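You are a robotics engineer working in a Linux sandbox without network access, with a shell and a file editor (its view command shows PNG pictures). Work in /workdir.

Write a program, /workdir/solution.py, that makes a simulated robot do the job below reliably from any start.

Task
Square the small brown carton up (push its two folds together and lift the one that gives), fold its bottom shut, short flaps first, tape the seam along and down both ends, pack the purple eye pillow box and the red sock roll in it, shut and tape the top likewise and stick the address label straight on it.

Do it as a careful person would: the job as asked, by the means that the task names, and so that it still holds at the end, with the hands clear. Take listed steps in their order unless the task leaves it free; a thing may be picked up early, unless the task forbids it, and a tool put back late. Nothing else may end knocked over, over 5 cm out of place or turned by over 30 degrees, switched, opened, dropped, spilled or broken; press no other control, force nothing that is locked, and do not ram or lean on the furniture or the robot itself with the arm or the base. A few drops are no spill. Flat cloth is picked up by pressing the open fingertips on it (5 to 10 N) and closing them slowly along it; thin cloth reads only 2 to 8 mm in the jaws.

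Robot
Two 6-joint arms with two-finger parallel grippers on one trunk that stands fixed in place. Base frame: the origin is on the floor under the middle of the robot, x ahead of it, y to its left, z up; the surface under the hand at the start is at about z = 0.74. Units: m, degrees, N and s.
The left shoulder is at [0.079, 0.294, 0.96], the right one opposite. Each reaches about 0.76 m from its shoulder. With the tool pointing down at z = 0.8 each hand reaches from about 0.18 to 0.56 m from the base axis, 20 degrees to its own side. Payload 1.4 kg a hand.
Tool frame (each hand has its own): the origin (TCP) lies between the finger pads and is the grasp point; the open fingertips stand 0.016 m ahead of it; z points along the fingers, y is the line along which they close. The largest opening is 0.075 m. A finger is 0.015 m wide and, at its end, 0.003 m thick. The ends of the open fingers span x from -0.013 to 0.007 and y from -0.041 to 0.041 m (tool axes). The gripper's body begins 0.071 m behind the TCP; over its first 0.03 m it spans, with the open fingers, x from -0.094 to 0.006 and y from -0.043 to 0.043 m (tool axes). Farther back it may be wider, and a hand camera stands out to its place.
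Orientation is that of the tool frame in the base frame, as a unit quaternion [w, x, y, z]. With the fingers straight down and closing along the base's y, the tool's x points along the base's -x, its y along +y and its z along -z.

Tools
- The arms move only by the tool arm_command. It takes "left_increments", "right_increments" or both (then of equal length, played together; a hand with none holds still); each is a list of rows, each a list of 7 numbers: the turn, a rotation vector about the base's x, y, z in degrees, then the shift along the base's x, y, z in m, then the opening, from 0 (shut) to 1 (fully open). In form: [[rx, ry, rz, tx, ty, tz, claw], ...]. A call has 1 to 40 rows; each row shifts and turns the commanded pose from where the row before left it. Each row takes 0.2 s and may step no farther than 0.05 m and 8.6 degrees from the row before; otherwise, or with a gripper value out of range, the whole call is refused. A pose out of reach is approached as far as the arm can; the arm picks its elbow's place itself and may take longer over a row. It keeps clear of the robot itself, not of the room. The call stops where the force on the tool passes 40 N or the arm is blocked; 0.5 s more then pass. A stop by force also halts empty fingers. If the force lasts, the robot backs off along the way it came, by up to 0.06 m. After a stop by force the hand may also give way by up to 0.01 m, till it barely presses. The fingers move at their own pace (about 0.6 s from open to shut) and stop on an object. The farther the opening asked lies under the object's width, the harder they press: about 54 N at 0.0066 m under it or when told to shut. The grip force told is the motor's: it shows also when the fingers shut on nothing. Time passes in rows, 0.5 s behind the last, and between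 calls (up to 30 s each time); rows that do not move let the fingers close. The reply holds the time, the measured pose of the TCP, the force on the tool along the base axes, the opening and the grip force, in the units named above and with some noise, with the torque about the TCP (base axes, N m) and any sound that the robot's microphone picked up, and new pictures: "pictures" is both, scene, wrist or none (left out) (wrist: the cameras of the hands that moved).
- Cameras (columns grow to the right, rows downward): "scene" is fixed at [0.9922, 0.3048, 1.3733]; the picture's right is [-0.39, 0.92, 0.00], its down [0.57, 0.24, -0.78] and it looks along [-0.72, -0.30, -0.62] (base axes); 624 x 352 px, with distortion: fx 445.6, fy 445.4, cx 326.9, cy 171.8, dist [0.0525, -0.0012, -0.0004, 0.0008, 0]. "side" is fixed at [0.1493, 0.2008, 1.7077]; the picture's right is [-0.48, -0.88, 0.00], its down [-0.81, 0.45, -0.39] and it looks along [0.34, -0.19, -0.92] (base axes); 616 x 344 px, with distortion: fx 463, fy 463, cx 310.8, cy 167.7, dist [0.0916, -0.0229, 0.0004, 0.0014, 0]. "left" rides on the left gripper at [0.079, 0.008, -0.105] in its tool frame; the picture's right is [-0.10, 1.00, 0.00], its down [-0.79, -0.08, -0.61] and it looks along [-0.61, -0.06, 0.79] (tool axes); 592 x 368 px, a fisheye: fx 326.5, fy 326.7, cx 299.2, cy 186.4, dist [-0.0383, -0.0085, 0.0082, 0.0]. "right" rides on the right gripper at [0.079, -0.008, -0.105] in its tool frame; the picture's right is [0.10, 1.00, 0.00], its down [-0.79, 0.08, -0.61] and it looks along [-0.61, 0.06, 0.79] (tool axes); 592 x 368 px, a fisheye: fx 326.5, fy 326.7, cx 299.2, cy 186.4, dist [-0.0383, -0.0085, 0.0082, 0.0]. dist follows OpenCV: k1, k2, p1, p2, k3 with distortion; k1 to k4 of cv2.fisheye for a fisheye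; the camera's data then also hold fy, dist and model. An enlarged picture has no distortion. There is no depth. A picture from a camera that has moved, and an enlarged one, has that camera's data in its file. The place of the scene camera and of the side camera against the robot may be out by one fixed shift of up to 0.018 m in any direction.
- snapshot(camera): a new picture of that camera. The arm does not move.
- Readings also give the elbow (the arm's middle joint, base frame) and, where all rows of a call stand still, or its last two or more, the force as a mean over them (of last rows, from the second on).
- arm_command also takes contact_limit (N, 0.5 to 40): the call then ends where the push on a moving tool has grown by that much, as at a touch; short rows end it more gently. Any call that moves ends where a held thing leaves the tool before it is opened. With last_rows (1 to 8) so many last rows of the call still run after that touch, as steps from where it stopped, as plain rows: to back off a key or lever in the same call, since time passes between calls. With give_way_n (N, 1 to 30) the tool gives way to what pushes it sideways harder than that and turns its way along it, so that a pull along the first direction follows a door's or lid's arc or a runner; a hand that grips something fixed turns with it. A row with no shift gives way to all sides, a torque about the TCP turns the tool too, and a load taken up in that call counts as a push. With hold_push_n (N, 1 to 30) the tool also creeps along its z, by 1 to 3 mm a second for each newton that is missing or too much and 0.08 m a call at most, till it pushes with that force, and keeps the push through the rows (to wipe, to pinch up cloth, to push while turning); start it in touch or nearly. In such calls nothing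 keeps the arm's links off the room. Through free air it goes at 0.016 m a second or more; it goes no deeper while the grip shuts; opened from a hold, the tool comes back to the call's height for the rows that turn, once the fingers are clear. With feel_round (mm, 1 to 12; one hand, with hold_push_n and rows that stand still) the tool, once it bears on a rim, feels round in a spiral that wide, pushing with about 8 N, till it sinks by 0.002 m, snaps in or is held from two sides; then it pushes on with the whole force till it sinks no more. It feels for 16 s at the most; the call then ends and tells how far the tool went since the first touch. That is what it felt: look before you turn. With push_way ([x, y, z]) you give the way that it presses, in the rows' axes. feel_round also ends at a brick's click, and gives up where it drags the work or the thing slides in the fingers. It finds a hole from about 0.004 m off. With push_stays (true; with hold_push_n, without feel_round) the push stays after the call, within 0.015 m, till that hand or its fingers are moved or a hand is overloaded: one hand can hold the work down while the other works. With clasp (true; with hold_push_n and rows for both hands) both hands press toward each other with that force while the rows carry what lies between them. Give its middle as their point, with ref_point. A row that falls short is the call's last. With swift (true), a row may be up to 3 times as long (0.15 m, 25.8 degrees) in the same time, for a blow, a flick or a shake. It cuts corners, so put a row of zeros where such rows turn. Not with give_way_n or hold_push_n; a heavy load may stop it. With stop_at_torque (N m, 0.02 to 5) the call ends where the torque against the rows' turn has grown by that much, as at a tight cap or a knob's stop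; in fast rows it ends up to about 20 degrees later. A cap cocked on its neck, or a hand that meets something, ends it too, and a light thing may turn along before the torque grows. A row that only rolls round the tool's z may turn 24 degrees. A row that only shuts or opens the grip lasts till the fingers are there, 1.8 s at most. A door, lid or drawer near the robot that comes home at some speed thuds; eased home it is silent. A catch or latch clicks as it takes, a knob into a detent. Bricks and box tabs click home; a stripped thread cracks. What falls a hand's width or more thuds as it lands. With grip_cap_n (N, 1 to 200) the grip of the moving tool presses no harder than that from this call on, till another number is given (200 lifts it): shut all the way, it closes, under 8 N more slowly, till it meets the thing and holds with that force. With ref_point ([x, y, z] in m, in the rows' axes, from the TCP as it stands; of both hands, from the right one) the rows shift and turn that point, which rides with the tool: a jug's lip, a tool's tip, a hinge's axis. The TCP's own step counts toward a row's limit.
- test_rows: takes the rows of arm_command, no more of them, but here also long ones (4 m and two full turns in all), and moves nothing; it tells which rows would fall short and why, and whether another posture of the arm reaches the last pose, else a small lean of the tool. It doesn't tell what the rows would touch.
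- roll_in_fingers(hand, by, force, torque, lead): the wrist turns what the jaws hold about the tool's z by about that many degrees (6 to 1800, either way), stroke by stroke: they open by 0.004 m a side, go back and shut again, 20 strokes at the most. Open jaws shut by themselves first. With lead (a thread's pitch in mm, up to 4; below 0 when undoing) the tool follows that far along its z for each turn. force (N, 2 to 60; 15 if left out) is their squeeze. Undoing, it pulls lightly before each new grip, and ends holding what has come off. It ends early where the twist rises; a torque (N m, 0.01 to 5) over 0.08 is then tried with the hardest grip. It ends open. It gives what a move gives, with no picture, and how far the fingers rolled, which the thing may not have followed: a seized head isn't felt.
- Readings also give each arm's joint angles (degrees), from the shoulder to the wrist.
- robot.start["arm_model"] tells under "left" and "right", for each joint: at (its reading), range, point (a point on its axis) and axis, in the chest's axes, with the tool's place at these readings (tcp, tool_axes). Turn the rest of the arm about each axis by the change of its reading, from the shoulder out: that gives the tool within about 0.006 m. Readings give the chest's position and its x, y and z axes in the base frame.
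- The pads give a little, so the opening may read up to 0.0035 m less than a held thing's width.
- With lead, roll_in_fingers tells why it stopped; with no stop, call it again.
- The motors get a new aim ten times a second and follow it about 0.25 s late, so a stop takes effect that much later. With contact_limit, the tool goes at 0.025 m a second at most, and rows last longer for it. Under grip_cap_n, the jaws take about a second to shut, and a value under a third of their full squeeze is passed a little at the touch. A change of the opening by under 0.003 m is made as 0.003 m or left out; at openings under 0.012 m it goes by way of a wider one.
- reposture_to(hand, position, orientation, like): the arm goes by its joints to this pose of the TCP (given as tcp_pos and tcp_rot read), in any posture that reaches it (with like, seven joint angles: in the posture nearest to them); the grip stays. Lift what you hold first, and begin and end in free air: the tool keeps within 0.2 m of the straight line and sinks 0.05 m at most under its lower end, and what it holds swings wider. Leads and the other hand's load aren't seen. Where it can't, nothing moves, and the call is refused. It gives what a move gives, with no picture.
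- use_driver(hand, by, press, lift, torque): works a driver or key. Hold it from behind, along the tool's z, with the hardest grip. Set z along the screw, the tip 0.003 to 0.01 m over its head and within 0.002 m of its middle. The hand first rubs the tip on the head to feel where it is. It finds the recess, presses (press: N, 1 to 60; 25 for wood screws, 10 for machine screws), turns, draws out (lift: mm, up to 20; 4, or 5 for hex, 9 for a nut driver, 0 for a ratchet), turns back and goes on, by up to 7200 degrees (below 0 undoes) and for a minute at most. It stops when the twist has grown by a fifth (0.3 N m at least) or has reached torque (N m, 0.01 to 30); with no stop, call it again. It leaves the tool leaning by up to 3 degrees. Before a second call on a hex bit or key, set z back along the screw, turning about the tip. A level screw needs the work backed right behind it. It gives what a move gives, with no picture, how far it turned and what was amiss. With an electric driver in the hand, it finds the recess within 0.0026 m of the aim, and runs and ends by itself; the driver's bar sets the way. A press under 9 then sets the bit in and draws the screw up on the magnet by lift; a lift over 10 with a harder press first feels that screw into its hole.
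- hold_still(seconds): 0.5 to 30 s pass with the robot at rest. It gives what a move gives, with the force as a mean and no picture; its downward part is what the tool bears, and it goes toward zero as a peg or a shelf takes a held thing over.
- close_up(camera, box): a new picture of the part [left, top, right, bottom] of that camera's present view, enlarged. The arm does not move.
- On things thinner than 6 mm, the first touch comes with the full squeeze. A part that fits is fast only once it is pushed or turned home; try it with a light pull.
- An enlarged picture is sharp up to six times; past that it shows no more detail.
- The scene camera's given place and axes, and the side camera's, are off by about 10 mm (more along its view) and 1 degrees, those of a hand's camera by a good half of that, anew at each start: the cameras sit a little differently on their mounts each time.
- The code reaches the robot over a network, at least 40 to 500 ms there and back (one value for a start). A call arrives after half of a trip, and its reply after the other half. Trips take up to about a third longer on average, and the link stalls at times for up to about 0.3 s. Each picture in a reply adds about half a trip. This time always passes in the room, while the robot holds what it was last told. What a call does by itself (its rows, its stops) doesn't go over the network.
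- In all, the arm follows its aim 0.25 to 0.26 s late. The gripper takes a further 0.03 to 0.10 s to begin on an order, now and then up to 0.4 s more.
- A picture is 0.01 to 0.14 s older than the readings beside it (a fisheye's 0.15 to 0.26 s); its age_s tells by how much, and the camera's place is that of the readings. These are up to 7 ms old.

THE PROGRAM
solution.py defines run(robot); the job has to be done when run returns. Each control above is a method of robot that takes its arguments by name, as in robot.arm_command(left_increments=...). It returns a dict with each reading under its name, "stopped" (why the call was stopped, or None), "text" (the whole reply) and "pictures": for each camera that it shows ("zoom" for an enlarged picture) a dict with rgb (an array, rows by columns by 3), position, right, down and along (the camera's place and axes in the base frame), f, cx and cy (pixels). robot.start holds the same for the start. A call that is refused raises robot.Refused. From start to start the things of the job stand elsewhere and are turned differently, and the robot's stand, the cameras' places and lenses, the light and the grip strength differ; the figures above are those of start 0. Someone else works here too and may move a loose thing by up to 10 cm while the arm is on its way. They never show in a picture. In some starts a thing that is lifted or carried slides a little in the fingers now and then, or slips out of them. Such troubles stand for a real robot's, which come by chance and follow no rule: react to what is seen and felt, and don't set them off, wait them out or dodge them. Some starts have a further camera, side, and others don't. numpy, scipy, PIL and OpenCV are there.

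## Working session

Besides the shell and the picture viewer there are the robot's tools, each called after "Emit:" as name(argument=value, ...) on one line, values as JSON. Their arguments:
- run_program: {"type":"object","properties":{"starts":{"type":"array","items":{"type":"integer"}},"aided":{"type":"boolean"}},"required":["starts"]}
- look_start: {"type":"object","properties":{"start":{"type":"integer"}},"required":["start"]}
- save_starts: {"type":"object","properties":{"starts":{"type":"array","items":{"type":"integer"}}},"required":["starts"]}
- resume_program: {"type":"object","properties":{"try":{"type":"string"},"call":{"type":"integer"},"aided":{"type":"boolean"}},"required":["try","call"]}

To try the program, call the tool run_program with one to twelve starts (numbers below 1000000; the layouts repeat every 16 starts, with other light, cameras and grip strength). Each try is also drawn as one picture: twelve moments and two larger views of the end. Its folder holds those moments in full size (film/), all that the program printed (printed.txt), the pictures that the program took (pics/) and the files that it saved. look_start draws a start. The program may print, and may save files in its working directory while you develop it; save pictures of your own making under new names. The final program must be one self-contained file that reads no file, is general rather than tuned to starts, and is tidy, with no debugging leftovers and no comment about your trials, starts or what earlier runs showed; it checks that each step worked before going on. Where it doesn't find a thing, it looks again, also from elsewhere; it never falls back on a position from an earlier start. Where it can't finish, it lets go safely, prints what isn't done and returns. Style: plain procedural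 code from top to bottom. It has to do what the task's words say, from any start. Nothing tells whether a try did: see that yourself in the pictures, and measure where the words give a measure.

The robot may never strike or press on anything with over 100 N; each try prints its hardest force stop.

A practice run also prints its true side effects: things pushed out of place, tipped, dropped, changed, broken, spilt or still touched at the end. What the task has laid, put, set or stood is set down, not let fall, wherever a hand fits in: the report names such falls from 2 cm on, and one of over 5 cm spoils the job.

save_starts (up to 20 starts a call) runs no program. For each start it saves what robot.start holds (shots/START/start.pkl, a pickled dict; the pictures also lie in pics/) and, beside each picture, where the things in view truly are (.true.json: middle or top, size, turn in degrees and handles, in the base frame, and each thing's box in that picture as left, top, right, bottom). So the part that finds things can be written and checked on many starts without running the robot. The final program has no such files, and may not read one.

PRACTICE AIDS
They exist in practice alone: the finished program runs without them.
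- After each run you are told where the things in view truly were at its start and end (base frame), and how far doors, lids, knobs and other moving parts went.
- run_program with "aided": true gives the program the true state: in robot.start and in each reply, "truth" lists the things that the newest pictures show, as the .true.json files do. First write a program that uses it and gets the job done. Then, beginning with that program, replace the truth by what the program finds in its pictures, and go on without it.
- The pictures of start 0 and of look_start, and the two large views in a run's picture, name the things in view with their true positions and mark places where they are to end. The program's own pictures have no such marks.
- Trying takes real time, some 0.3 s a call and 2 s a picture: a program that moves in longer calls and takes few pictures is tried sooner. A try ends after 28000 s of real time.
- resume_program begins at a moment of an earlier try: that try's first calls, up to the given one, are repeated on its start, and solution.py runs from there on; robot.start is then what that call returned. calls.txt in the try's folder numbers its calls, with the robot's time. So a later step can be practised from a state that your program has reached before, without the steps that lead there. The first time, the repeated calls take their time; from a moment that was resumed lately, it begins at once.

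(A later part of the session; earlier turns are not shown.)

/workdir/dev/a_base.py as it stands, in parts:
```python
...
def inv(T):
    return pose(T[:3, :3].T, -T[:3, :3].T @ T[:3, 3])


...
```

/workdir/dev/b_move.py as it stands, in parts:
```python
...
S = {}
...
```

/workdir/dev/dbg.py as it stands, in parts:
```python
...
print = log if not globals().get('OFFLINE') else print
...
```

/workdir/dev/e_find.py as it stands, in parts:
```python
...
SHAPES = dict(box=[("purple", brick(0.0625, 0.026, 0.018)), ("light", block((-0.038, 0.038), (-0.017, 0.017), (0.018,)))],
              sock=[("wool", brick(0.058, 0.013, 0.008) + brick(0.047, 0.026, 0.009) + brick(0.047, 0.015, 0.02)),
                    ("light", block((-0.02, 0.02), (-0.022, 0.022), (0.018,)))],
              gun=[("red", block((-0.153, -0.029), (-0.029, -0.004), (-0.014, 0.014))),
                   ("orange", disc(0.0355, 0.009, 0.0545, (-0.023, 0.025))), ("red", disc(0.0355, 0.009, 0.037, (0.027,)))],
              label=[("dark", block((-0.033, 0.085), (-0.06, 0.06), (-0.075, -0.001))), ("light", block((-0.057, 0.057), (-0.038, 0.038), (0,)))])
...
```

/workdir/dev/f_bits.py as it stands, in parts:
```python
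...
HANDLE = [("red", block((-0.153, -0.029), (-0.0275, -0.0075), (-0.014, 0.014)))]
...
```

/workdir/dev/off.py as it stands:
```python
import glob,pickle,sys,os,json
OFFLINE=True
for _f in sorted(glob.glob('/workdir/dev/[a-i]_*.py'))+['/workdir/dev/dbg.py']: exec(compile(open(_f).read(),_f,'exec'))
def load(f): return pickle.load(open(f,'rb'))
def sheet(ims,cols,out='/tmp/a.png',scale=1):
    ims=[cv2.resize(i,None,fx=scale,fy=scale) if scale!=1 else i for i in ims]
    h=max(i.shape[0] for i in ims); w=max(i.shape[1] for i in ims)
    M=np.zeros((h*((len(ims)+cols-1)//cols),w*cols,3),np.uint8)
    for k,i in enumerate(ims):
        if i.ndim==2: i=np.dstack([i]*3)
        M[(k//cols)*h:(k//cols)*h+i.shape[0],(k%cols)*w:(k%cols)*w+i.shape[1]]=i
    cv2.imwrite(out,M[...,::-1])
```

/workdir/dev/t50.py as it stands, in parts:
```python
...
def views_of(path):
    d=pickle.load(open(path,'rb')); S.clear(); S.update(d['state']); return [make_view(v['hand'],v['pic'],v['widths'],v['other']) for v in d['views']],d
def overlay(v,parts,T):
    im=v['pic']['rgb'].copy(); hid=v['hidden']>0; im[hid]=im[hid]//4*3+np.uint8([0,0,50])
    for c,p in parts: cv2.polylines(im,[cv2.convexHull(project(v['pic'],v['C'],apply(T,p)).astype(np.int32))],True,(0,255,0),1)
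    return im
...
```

```bash
cd /workdir; cat dev/i_job.py dev/dbg.py dev/x50.py
```

```text
# ---------------------------------------------------------------- the job

def plan_bench():
    """Chooses where the carton is squared, shut and packed: on the table, before the leaflet, and where the arms do best."""
    x, T = float(np.clip(S["mat"][0] - 0.08, 0.425, 0.465)), S["carton"]["T"]
    nearer = min(x, S["mat"][0] + 0.015)
    S["places"] = dict(bottom=(nearer, -0.125, 42), rolling=(nearer, -0.03, 0), packing=(nearer, 0.01, 42), top=(x, -0.125, 36.5))
    here, best = (*middle()[:2], heading(T)), (-1, None)
    loose = {name: S["things"].pop(name) for name in ("gun", "sock", "box")}
    for place in [here] + list(itertools.product(np.clip(S["mat"][0] + vec(-0.025, -0.005), 0.36, 0.48), (-0.05, -0.09, -0.13), (20, 10, 0))):
        cost = 0.1 * (place is not here) - place[1]
        if 0.55 - cost > best[0]:
            note_carton(flat_pose(*place), 90)
            rating = min(wall_way(S["carton"]["T"], hand, lean)[0] for hand, lean in (("left", 0.7), ("right", 1)))
            rating = min(rating, plan_stand_up([((42, nearer, -0.125), 0)])[0], 0.55)
            best = max(best, (rating - cost, place), key=lambda b: b[0])
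    S["things"].update(loose)
    note_carton(T, 2)
    print("bench", round(best[0], 2), np.round(best[1], 3), best[1] is here)  # dev
    if best[1] is None:
        raise Trouble("there is no room to work on the carton")
    S["places"]["flat"] = best[1]


def room_needed():
    """Slabs round where the carton will stand and pass, and round the hands that will square it."""
    needed = [(on_table(*place), vec(0.08, 0.115, 0.25)) for name, place in S["places"].items() if name != "flat"]
    if S["carton"]["skew"] < 25:
        needed += [(T, vec(0.127, 0.185, 0.03)) for T in places_to(on_table(*S["places"]["flat"]))]
        claws = dict(S["claw"])
        S["claw"].update(left=0.0, right=0.0)
        for hand, lean, radius in (("left", 0.7, 0.012), ("right", 1, 0.166)):
            balls = arm_balls(hand, joints(hand, wall_way(flat_pose(*S["places"]["flat"]), hand, lean)[1](0, radius))[0])
            needed += [(pose(np.eye(3), ball[:3]), np.full(3, 0.75 * ball[3])) for ball in balls]
        S["claw"] = claws
    return needed


def clear_bench():
    """Lays the gun ready for the grip that tapes, and moves what lies where the carton will be worked on."""
    for name in ("gun", "sock", "box"):
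        if name in S["things"] and spot_rating(name, S["items"][name], room_needed()) < 0.25:
            carry(name, free_spot(name, room_needed()))


def prepare():
    place = calibrate()
    set_gauge(place)  # dev
    survey()
    S.setdefault("home", S["items"]["gun"])
    plan_bench()


def open_carton():
    """Squares the carton up and stands it with its bottom end upward."""
    if S["carton"]["skew"] < 25:
        see_carton()
        bring(*S["places"]["flat"], near=0.02, straight=4)
    if abs(S["carton"]["T"][2, 2]) < 0.5:
        if abs(S["carton"]["skew"] - 90) > 6:
            square_up()
        stand_up(*S["places"]["bottom"], loose=True)


def put_gun_back():
    for _ in range(3):
        far, turned = gap(locate("gun"), S["home"])
        if far < 0.025 and turned < 15:
            return
        carry("gun", S["home"])
    raise Trouble("the gun is not back in its place")


def let_go():
    """Backs both hands out of whatever they touch, sets down what they hold, and finds what they have lost."""
    take_stock(SIGN)
    for hand in SIGN:
        if not S["held"][hand] and S["load"][hand] is None and S["reply"][hand + "_grip_width"] < 0.06:
            move({}, {hand: S["reply"][hand + "_grip_width"] / 0.075 + 0.1}, wait=3, grip_cap_n=200)
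        ways = [shifted(backed(tool(hand), back), up * EZ) for back in (0, 0.03, 0.06) for up in (0, 0.03, 0.06)]
        move({hand: max(ways, key=lambda T: min(ease(hand, [T], ()), 1))}, step=0.01)
    for hand in SIGN:
        name = S["held"][hand] and S["held"][hand][0]
        if name and holds(name):
            put(name, S["items"][name])
        elif name:
            unload(hand)
            if name == "gun" or S["carton"]["T"][2, 2] < 0.5 or not lies_inside(name):
                search([name])
        travel(hand, rest_pose(hand))


STEPS = [("finding the things", prepare), ("making room", clear_bench), ("squaring the carton up", open_carton),
         ("folding the bottom shut", shut_end), ("taping the bottom", tape_end), ("turning the carton over", turn_over),
         ("packing the box", lambda: pack("box")), ("packing the sock roll", lambda: pack("sock")),
         ("folding the top shut", shut_end), ("taping the top", tape_end), ("sticking the label on", stick_label),
         ("putting the gun back", put_gun_back)]


# ---- development helpers
import pickle, time
from PIL import Image
np.set_printoptions(precision=4, suppress=True, linewidth=200)
def shot(name, cam, box=None):
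    r = S['robot'].snapshot(camera=cam) if box is None else S['robot'].close_up(camera=cam, box=[int(b) for b in box])
    p = dict(list(r['pictures'].values())[0])
    Image.fromarray(p['rgb']).save(f'z_{name}.png')
    S['truth'] = r.get('truth')
    pickle.dump(dict(pic=p, reply={k: v for k, v in S['reply'].items() if k != 'pictures'}, truth=r.get('truth')), open(f'z_{name}.pkl', 'wb'))
    return p
def cam0(cam):
    if 'cams' not in S: S['cams'] = {}
    if cam not in S['cams']:
        S['cams'][cam] = S['robot'].start.get('pictures', {}).get(cam) or S['robot'].snapshot(camera=cam)['pictures'][cam]
    return S['cams'][cam]
def zoom(name, cam, centre, half):
    p = cam0(cam); T = camera_pose(p)
    c = project(p, T, np.array(centre, float)); h = half * p['f'] / np.linalg.norm(np.array(centre) - T[:3, 3])
    H, W = p['rgb'].shape[:2]
    return shot(name, cam, [max(0, c[0] - h), max(0, c[1] - h), min(W, c[0] + h), min(H, c[1] + h)])
def truth(name):
    for t in S.get('truth') or []:
        if t['name'].endswith(name): return t
def angles():
    out = []
    for t in S.get('truth') or []:
        n = t['name'].replace('small brown carton', 'C')
        if 'now' in t: out.append(''.join(w[0] for w in n.split()[1:]) + '=%.0f' % t['now'])
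        elif n == 'C': out.insert(0, 'C %s yaw %s tilt %s' % (t['centre'], t['yaw'], t['tilt']))
    return ' '.join(out[:1] + sorted(out[1:]))
def say(tag, *hands):
    r = S['reply']
    for h in hands:
        M, G = tool(h), S['goal'][h]
        print(tag, h[0], 't', r['time'], 'p', M[:3, 3], 'err', ((M[:3, 3] - G[:3, 3]) * 1000).round(1), round(gap(M, G)[1], 1), 'F', r[h + '_wrist_force'], 'w', r[h + '_grip_width'], 'm %.0f' % joints(h, M)[1], (r['stopped'] or '')[:90])
def log(*a):
    with open('log.txt', 'a') as f: f.write(' '.join(str(x) for x in a) + '\n')
print = log if not globals().get('OFFLINE') else print

def true_place():
    S['truth'] = S['robot'].start['truth']
    b = truth('back wall'); c = truth('back top flap')['centre']; a = truth('left wall')['centre']
    d = np.array(a) - b['centre']; yaw = math.degrees(math.atan2(d[1], d[0])) - 90
    m = np.array(b['centre']) + unit(d * (1, 1, 0)) * 0.075
    return vec(m[0], m[1], yaw)
def save_state(name='state'):
    pickle.dump({k: v for k, v in S.items() if k not in ('robot', 'views', 'cams')} | {'reply': {k: v for k, v in S['reply'].items() if k != 'pictures'}}, open(name + '.pkl', 'wb'))

def load_state(robot, path):
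    S.clear(); S.update(pickle.load(open('/workdir/runs/' + path + '.pkl', 'rb'))); S['robot'] = Seen(robot)
    if 'left_tcp_pos' in robot.start: S['reply'] = robot.start
    S.setdefault('push', {h: (TIP, np.zeros(3)) for h in SIGN}); S.setdefault('weight', {h: (TIP, np.zeros(3)) for h in SIGN})
    S.setdefault('heard',[]); S.setdefault('held', {h: None for h in SIGN})
    if 'drag' not in S:
        S['drag'] = {}; S['lead'] = {}; S['told'] = {}; take_stock(SIGN)
def draw_fit(v, slabs, C=None, inner=True, name=None):
    C = v['C'] if C is None else C
    im = v['pic']['rgb'].copy(); hid = v['hidden'] > 0; im[hid] = im[hid] // 4 * 3 + np.uint8([0, 0, 50])
    e = find_edges(v, C, slabs, 3, inner)
    if e:
        for f, n, o, w in zip(e['found'], e['normal'], e['offset'], e['weight']):
            u = f - n * o; cv2.circle(im, (int(round(u[0])), int(round(u[1]))), 1, (0, 255, 0) if w > 0 and abs(o) < 1.8 else (255, 0, 0), -1)
    if name: Image.fromarray(im).save(f'z_{name}.png')
    return im
def keep_view(name, hand):
    v = look(hand); Image.fromarray(v['pic']['rgb']).save(f'z_{name}.png')
    pickle.dump(dict(pic=dict(v['pic']), C=v['C'], T=v['T'], q=v['q'], hand=hand), open(f'z_{name}.pkl', 'wb')); return v
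def keep_zoom(name, hand, centre, half, aspect=0.65):
    p = cam0(hand); C = tool(hand) @ mount(hand, S['errors'][hand]); c = project(p, C, np.array(centre, float)); h = half * p['f'] / np.linalg.norm(centre - C[:3, 3])
    box = [int(x) for x in (max(0, c[0] - h), max(0, c[1] - h * aspect), min(591, c[0] + h), min(367, c[1] + h * aspect))]
    z = dict(list(S['robot'].close_up(camera=hand, box=box)['pictures'].values())[0]); Image.fromarray(z['rgb']).save(f'z_{name}.png')
    N = tool(hand) ; told = read_pose(S['reply'], hand) @ mount(hand, np.zeros(18))
    pickle.dump(dict(pic=z, C=C @ inv(told) @ camera_pose(z), T=N, hand=hand), open(f'z_{name}.pkl', 'wb'))
ROLLER_=vec(0.141,-0.0495,0)
NAMES=['front','left','back','right']
def true_carton(tr=None, quiet=True):
    """(T, skew, flaps) from the truth of the scene and side cameras."""
    if tr is None:
        tr = []
        for cam in ('scene', 'side'):
            try: tr += S['robot'].snapshot(camera=cam).get('truth') or []
            except Exception: pass
        S['truth'] = list({t['name']: t for t in tr}.values())
    d = {t['name'].replace('small brown carton ', ''): t for t in tr}
    old = S.get('carton') or dict(T=np.eye(4), skew=90, flaps=np.zeros(8))
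    skew = d['left wall']['now'] if 'left wall' in d else 180 - d['back wall']['now'] if 'back wall' in d else old['skew']
    flaps = np.array(old['flaps'], float); A, B = [], []
    names = [f'{n} {e} flap' for e in ('bottom', 'top') for n in NAMES]
    for k, n in enumerate(names):
        if n in d: flaps[k] = d[n]['now']
    sl = carton_slabs(np.eye(4), skew, flaps)
    for k, n in enumerate(names):
        if n in d:
            T, h = sl[4 + k]; A += [apply(T, (0, 0, -h[2])), T[:3, 3]]; B += [d[n]['pivot'], d[n]['centre']]
    for k, n in ((0, 'small brown carton'), (1, 'left wall'), (2, 'back wall'), (3, 'right wall')):
        if n in d: A.append(sl[k][0][:3, 3]); B.append(d[n]['centre'])
    A, B = np.array(A), np.array(B); u, _, v = np.linalg.svd((B - B.mean(0)).T @ (A - A.mean(0)))
    R = u @ np.diag([1, 1, np.linalg.det(u @ v)]) @ v; T = pose(R, B.mean(0) - R @ A.mean(0))
    if not quiet: print('fit', np.abs(apply(T, A) - B).max().round(4), len(A))
    return dict(T=T, skew=skew, flaps=flaps)
def tell(tag):
    c = true_carton(); T = c['T']
    print(tag, 't', S['reply']['time'], 'at', T[:3, 3].round(3), 'x', T[:3, 0].round(2), 'z', T[:3, 2].round(2), 'skew', round(c['skew'], 1), c['flaps'].round(0)); return c
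def true_things():
    for t in S['truth']:
        for key, name in (('tape gun', 'gun'), ('sock roll', 'sock'), ('pillow box', 'box'), ('feeder', 'feeder')):
            if t['name'].endswith(key):
                S['things'][name] = [(pose(turn(EZ, t['yaw']), t['centre']), np.array(t['size']) / 2)]
        if t['name'].endswith('address label') and t['centre'][2] < 0.82:
            S['things']['label'] = [(pose(turn(EZ, t['yaw']), t['centre']), vec(0.038, 0.057, 0.002))]
        if t['name'].endswith('leaflet'):
            S['things']['leaflet'] = [(pose(turn(EZ, t['yaw'] + 90) @ turn(EY, 20), vec(*t['centre']) + (-0.035, 0, 0)), vec(0.012, 0.21, 0.145))]
class Spy:
    def __init__(s, robot): s.r = robot; s.start = robot.start; s.Refused = getattr(robot, 'Refused', None); s.n = 0
    def __getattr__(s, k):
        f = getattr(s.r, k)
        def g(**a):
            out = f(**a); s.n += 1
            odd = [l for l in out['text'].split('\n') if l.strip() and not l.startswith(('time:', 'left_', 'right_', 'chest ', 'left joints', 'right joints', 'stops so far'))]
            odd = [l for l in odd if not re.match(r'heard: rip\W*$', l.strip())]
            if odd and k not in ('snapshot', 'close_up'): print('  !', s.n, out.get('time'), ' | '.join(odd)[:300])
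            return out
        return g
def rel(tag):
    c=tell(tag); T=c['T']
    for h in SIGN:
        M=inv(T)@tool(h); w=S['reply'][h+'_grip_width']/2
        print('    ',h[0],(apply(M,[(0.007,-w,0.015),(0.007,w,0.015)])*1000).round(0).astype(int).tolist(),'err',((tool(h)[:3,3]-S['goal'][h][:3,3])*1000).round(0),round(gap(tool(h),S['goal'][h])[1],1),'F',S['reply'][h+'_wrist_force'])
def know_carton():
    note_carton(**tell('see')); true_things()
def rel2(tag):
    c=true_carton(); T=c['T']; s=f"{tag} z {T[2,3]:.3f} pitch {math.degrees(math.asin(-T[2,2])):.0f} yaw {math.degrees(math.asin(-T[0,0])):.0f} roll {math.degrees(math.asin(T[2,0])):.0f} sk {c['skew']:.0f}"
    for h in SIGN:
        M=inv(T)@tool(h); w=S['reply'][h+'_grip_width']/2
        s+=f" {h[0]} {(apply(M,[(0.007,-w,0.015),(0.007,w,0.015)])*1000).round(0).astype(int).ravel()} ln{math.degrees(math.acos(abs(M[0,2]))):.0f} e{((tool(h)[:3,3]-S['goal'][h][:3,3])*1000).round(0).astype(int)} F{np.round(S['reply'][h+'_wrist_force']).astype(int)}"
    print(s); return T
def dev_leaflet(): S['things']['leaflet']=[(pose(turn(EY,20),(S['mat'][0]+0.245,S['mat'][1],0.87)),vec(0.012,0.3,0.145))]; S['things'].pop('clutter',None)
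def trace(stage, aims):
    if S.get('quiet'): return
    c_=true_carton(); print(np.round(stage,3),c_['T'][:3,3].round(3),round(c_['skew']),c_['flaps'].round(0),[(S['lead'][h].round(0).astype(int).tolist(),((tool(h)[:3,3]-aims[h][0][:3,3])*1000).round(0).astype(int).tolist()) for h in aims])
    if S.get('film'): zoom(S['film'],'scene',c_['T'][:3,3]+(0,0,0.08),0.14); S['film']+=1
def trace_gun(F,H,st):
    if S.get('quiet'): return
    G=inv(F)@tool('right')@inv(H); r=apply(G,ROLLER); T=S['carton']['T']; c=true_carton(); c['T']=gauge()@c['T']; t=truth('tape gun'); A=F[:3,:3]
    print(np.round(st,3),'roller',(r*1000).round(0),'g',round(math.degrees(math.atan2(-G[0,0],-G[2,0]))),'F',(np.array(S['reply']['right_wrist_force'])@A).round(0),'C',((c['T'][:3,3]-T[:3,3])@A*1000).round(0),c['flaps'][4*upper_end():][:4].round(0),'slip',t and ((apply(inv(F)@gauge(),t['centre'])-G[:3,3])*1000).round(0))
def true_gun():
    true_carton(); t=truth('tape gun') or dict(yaw=60,centre=(0.479,-0.463,0.769)); note_gun(pose(turn(EZ,t['yaw']),t['centre']))
def peek(h,target,eye,name=None):
    best=[]
    for roll in range(0,360,20):
        z=unit(target-eye); C=pose(turn(z,roll)@aim(z,EZ+0.01*EX)@turn(EX,-14),eye); T=C@inv(mount(h,S['errors'][h])); q,m=joints(h,T)
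        if m>5: best.append((min(m/20,clearance(h,q)/0.03),roll,T))
    b=max(best); travel(h,b[2],1.0); shot(name or h,h)
def lab(tag,D):
    c=true_carton(); t=truth('address label')
< truncated lines 258-313 >
...(0,0,0.08),0.17)
def tell_shift(name,view,G,x):
    S['nh']=S.get('nh',0)+1; dump_views('h%02d%s'%(S['nh'],name),[view],G=G,item=name)
    t=[t for t in (S.get('snaps') or [[]])[-1] if t['name'].endswith(dict(gun='tape gun',sock='sock roll',box='pillow box')[name])]
    print('   shift',S['nh'],name,(x*1000).round(),S['why'],t and (apply(inv(G)@gauge(),t[0]['centre'])*1000).round())
TAGS='ready clear stood shut1 tape1 turned box sock shut2 tape2 label back'.split()
RUN=None; LAST='back'; TRIES=1
@guarded
def run(robot):
    first=0
    if RUN:
        load_state(robot,RUN+'/'+STATE); S['n0']=N0; first=TAGS.index(dict(long='shut1').get(STATE,STATE))+1; S.setdefault('home',S['items']['gun'])
    else: begin(Seen(robot))
    for tag,(what,step) in list(zip(TAGS,STEPS))[first:TAGS.index(LAST)+1]:
        for k in range(TRIES):
            try: stage(tag,step); break
            except Trouble as e:
                if k==TRIES-1: raise
                print('RETRY',tag,e,[(x.name) for x in traceback.extract_tb(e.__traceback__)][2:]); let_go()
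        if tag in ('tape1','tape2','label','sock'):
            Image.fromarray(np.hstack([v['pic']['rgb'] for v in S['views']]+([S['far']] if 'tape' in tag else []))).save(f'z_{tag}.png')
    for h in SIGN: travel(h,rest_pose(h))
```

```bash
cd /workdir; sed -n '/^def lab(/,$p' dev/dbg.py | cut -c1-260 | head -60; cat dev/t50.py dev/t58.py; ls runs/090_start34/*.pkl; cat runs/090_start34/log.txt | tail -12 | cut -c1-200
```

```text
def lab(tag,D):
    c=true_carton(); t=truth('address label')
    print(tag,t and ((apply(inv(D),t['centre'])*1000).round(),round((t['yaw']+90-math.degrees(math.atan2(D[1,0],D[0,0]))+180)%360-180,1),t['tilt'],t['foot_top_z']),[(apply(inv(D),apply(tool(h),(0,0,0.016)))*1000).round().tolist() for h in SIGN],'C',((c['T']-S[
def dump_views(name, views, **more):
    pickle.dump(dict(views=[dict(hand=v['hand'],pic=dict(v['pic']),widths=v['widths'],other=v['other']) for v in views],state={k: v for k, v in S.items() if k not in ('robot','views','cams','reply','snaps','fresh')},**more),open(f'v_{name}.pkl','wb'))
class Seen(Spy):
    def __getattr__(s,k):
        f=Spy.__getattr__(s,k)
        def g(**a):
            out=f(**a)
            for t in out.get('truth') or []: S.setdefault('known',{})[t['name']]=t
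            if k=='snapshot': S['snaps']=S.get('snaps',[])[-1:]+[out.get('truth') or []]; S['fresh']={t['name']:t for l in S['snaps'] for t in l}
            return out
        return g

def known(name):
    for k,t in S.get('known',{}).items():
        if k.endswith(name): return t
def yaw_of(T): return math.degrees(math.atan2(T[1,0],T[0,0]))
def gauge(): return S.get('gauge',np.eye(4))
def set_gauge(a):
    if not known('back wall'): return
    b = known('back wall'); d = np.array(known('left wall')['centre']) - b['centre']; m = np.array(b['centre']) + unit(d * (1, 1, 0)) * 0.075
    S['gauge']=pose(turn(EZ,a[2]),(a[0],a[1],0))@inv(pose(turn(EZ,math.degrees(math.atan2(d[1], d[0])) - 90),(m[0],m[1],0)))
    print('place',np.round(a,3),'gauge',(np.array(a[:2])-m[:2]).round(3),round(yaw_of(S['gauge']),1),'mat',S['mat'])
def tell_item(name):
    t=known(dict(gun='tape gun',sock='sock roll',box='pillow box',label='address label')[name]); T=S['items'][name]; s=f'{name} {T[:2,3].round(3)} {yaw_of(T):.0f} {S["why"]}'
    if t:
        E=inv(gauge()@pose(turn(EZ,t['yaw']+90*(name!='gun')),t['centre']))@T; s+=f" off {(E[:3,3]*1000).round().astype(int)} {(yaw_of(E)+90)%180-90:.1f} tilt {t['tilt']}"
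    print(s)
def tell_carton(views, share, target):
    c=S['carton']; s=f"see t {S['reply']['time']:.0f} mid {middle().round(3)} hd {heading(c['T']):.1f} sk {c['skew']:.1f} sh {share:.2f} {c['flaps'][4*upper_end():][:4].astype(int)}"; true=None
    if S.get('fresh'):
        try:
            true=true_carton(list(S['fresh'].values())); E=gauge()@true['T']
            s+=f" | off {((middle()-np.mean([b[0][:3,3] for b in carton_slabs(E,true['skew'],true['flaps'])[:4]],0))*1000).round().astype(int)} {gap(c['T'],E)[1]:.1f} sk {true['skew']:.0f} {true['flaps'][4*upper_end():][:4].round().astype(int)}"
        except Exception as e: s+=' no truth'
    S['seen']=S.get('seen',0)+1; print(S['seen'],s); dump_views('c%02d'%S['seen'],views,true=true)

import traceback
def stage(name, f):
    t=time.time(); f(); print('==',name,'t',round(S['reply']['time']),'real',round(time.time()-t),'call',S['robot'].n+S.get('n0',0)); save_state(name)
def guarded(f):
    def run(robot):
        try: f(robot)
        except Trouble as e: print('TROUBLE',e,[(x.name,x.lineno) for x in traceback.extract_tb(e.__traceback__)][2:]); save_state('trouble')
        except Exception as e: print('CRASH',repr(e),[(x.name,x.line) for x in traceback.extract_tb(e.__traceback__)][-2:])
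    return run

def folds(tag):
    c=true_carton(); T=gauge()@c['T']; a=math.radians(c['skew']); lf=apply(T,(0.11,-0.075,0)); rf=apply(T,(-0.11-0.15*math.cos(a),-0.075+0.15*math.sin(a),0)); A=np.array([T[:3,0]*(1,1,0),EZ])
    print(tag,'sk',round(c['skew']),'lift',round(math.degrees(math.asin(-T[2,0]))),'lf',(lf*1000).round().astype(int)[1:],'L',(A@(tip('left')-lf)*1000).round().astype(int),'R',(A@(tip('right')-rf)*1000).round().astype(int),[(A@S['reply'][h+'_wrist_force']).rou
def trace_pack(h,T):
    if not globals().get('TRACE'): return
    F=seam(); c=true_carton(); E=gauge()@c['T']; M=tool(h); name,K=S['held'][h]; t=truth(dict(sock='sock roll',box='pillow box')[name])
    print('  aim',(apply(inv(F),T[:3,3])*1000).round(),'z',(F[:3,:3].T@T[:3,2]).round(2),'x',(F[:3,:3].T@T[:3,0]).round(2),'err',((M-T)[:3,3]@F[:3,:3]*1000).round(),round(gap(M,T)[1],1),'m',round(joints(h,T)[1]),'C',((E-S['carton']['T'])[:3,3]@F[:3,:3]*1000).r
    S['k']=S.get('k',0)+1
    if S['k']>2: zoom('d%d'%S['k'],'scene',F[:3,3]+(0,0,0.08),0.17)
def tell_shift(name,view,G,x):
    S['nh']=S.get('nh',0)+1; dump_views('h%02d%s'%(S['nh'],name),[view],G=G,item=name)
import sys; sys.path.insert(0,'/workdir/dev')
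from off import *
def views_of(path):
    d=pickle.load(open(path,'rb')); S.clear(); S.update(d['state']); return [make_view(v['hand'],v['pic'],v['widths'],v['other']) for v in d['views']],d
def overlay(v,parts,T):
    im=v['pic']['rgb'].copy(); hid=v['hidden']>0; im[hid]=im[hid]//4*3+np.uint8([0,0,50])
    for c,p in parts: cv2.polylines(im,[cv2.convexHull(project(v['pic'],v['C'],apply(T,p)).astype(np.int32))],True,(0,255,0),1)
    return im
if __name__=='__main__':
    ims=[]
    for f in ('079_start34/v_hgun','078_start34/v_hgun'):
        (v,),d=views_of(f'/workdir/runs/{f}.pkl'); ims.append(overlay(v,SHAPES['gun'],S['items']['gun']))
    Image.fromarray(np.hstack(ims)).save('/tmp/a.png')
from t50 import *
ims=[]
(v,),d=views_of('/workdir/runs/090_start34/v_h07gun.pkl'); ims.append(overlay(v,SHAPES['gun'],d['G'])); ims.append(np.uint8(127+127*colours(v)['orange'])); ims.append(np.uint8(127+127*colours(v)['red']))
sheet(ims,3,scale=0.8)
runs/090_start34/shut2.pkl
runs/090_start34/trouble.pkl
runs/090_start34/v_c16.pkl
runs/090_start34/v_c17.pkl
runs/090_start34/v_c18.pkl
runs/090_start34/v_c19.pkl
runs/090_start34/v_c20.pkl
runs/090_start34/v_c21.pkl
runs/090_start34/v_c22.pkl
runs/090_start34/v_c23.pkl
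runs/090_start34/v_c24.pkl
runs/090_start34/v_c25.pkl
runs/090_start34/v_c26.pkl
runs/090_start34/v_c27.pkl
runs/090_start34/v_c28.pkl
runs/090_start34/v_c29.pkl
runs/090_start34/v_h07gun.pkl
runs/090_start34/v_h08gun.pkl
runs/090_start34/v_h09gun.pkl
runs/090_start34/v_h10gun.pkl
runs/090_start34/v_h11gun.pkl
runs/090_start34/v_h12gun.pkl
runs/090_start34/v_h13gun.pkl
runs/090_start34/v_h14gun.pkl
runs/090_start34/v_h15gun.pkl
runs/090_start34/v_h16gun.pkl
tape 0.62 -50 52 [0.62 1.03 1.03 0.8 ]
gun [ 0.535 -0.472] 52 0.68/0.98 off [ 5 -5  0] 1.4 tilt 0
   shift 12 gun [36. 16.] 0.00/0.00 [-5.  5.  0.]
gun [ 0.533 -0.472] 52 0.67/0.99 off [ 4 -3  0] 1.0 tilt 0
   shift 13 gun [36. 16.] 0.00/0.00 [-4.  3.  0.]
gun [ 0.533 -0.472] 51 0.70/0.98 off [ 4 -3  0] 0.6 tilt 0
   shift 14 gun [36. 16.] 0.00/0.00 [-4.  3.  0.]
gun [ 0.533 -0.472] 52 0.68/0.98 off [ 4 -3  0] 1.0 tilt 0
   shift 15 gun [36. 16.] 0.00/0.00 [-4.  3.  0.]
gun [ 0.533 -0.471] 51 0.68/0.98 off [ 5 -2  0] 0.6 tilt 0
   shift 16 gun [36. 16.] 0.00/0.00 [-5.  2.  0.]
TROUBLE the gun does not stay in the hand [('stage', 2484), ('tape_end', 2183), ('tape_seam', 2112), ('take', 1273)]
```

```bash
cd /workdir; ls runs/*/v_h*gun*.pkl | head -40; cat > dev/t59.py <<'E'
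from t50 import *
import glob
ims=[]
for f in ['090_start34/v_h07gun','090_start34/v_h12gun']+[p[14:-4] for p in sorted(glob.glob('/workdir/runs/0[78]*/v_hgun.pkl'))][:4]:
    (v,),d=views_of(f'/workdir/runs/{f}.pkl'); G=d.get('G',S['items']['gun']); print(f,(inv(G)@v['T'])[:3,3].round(3),(inv(G)@v['T'])[0,0].round(1))
    ims.append(overlay(v,SHAPES['gun']+HANDLE,G))
sheet(ims,3,scale=0.8)
E
cd dev; python3 t59.py
```

```text
runs/074_start32/v_hgun.pkl
runs/074_start33/v_hgun.pkl
runs/074_start34/v_hgun.pkl
runs/074_start35/v_hgun.pkl
runs/078_start33/v_hgun.pkl
runs/078_start34/v_hgun.pkl
runs/078_start35/v_hgun.pkl
runs/078_start37/v_hgun.pkl
runs/079_start34/v_hgun.pkl
runs/080_start34/v_hgun.pkl
runs/081_start34/v_hgun.pkl
runs/082_start34/v_hgun.pkl
runs/083_start34/v_hgun.pkl
runs/090_start34/v_h07gun.pkl
runs/090_start34/v_h08gun.pkl
runs/090_start34/v_h09gun.pkl
runs/090_start34/v_h10gun.pkl
runs/090_start34/v_h11gun.pkl
runs/090_start34/v_h12gun.pkl
runs/090_start34/v_h13gun.pkl
runs/090_start34/v_h14gun.pkl
runs/090_start34/v_h15gun.pkl
runs/090_start34/v_h16gun.pkl
090_start34/v_h07gun [-0.063 -0.014  0.066] 1.0
090_start34/v_h12gun [-0.062 -0.017  0.061] 1.0
074_start32/v_hgun [-0.08  -0.015  0.058] -0.9
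074_start33/v_hgun [-0.095 -0.016  0.05 ] -0.8
074_start34/v_hgun [-0.094 -0.017  0.053] -0.8
074_start35/v_hgun [-0.078 -0.018  0.059] -0.9
```

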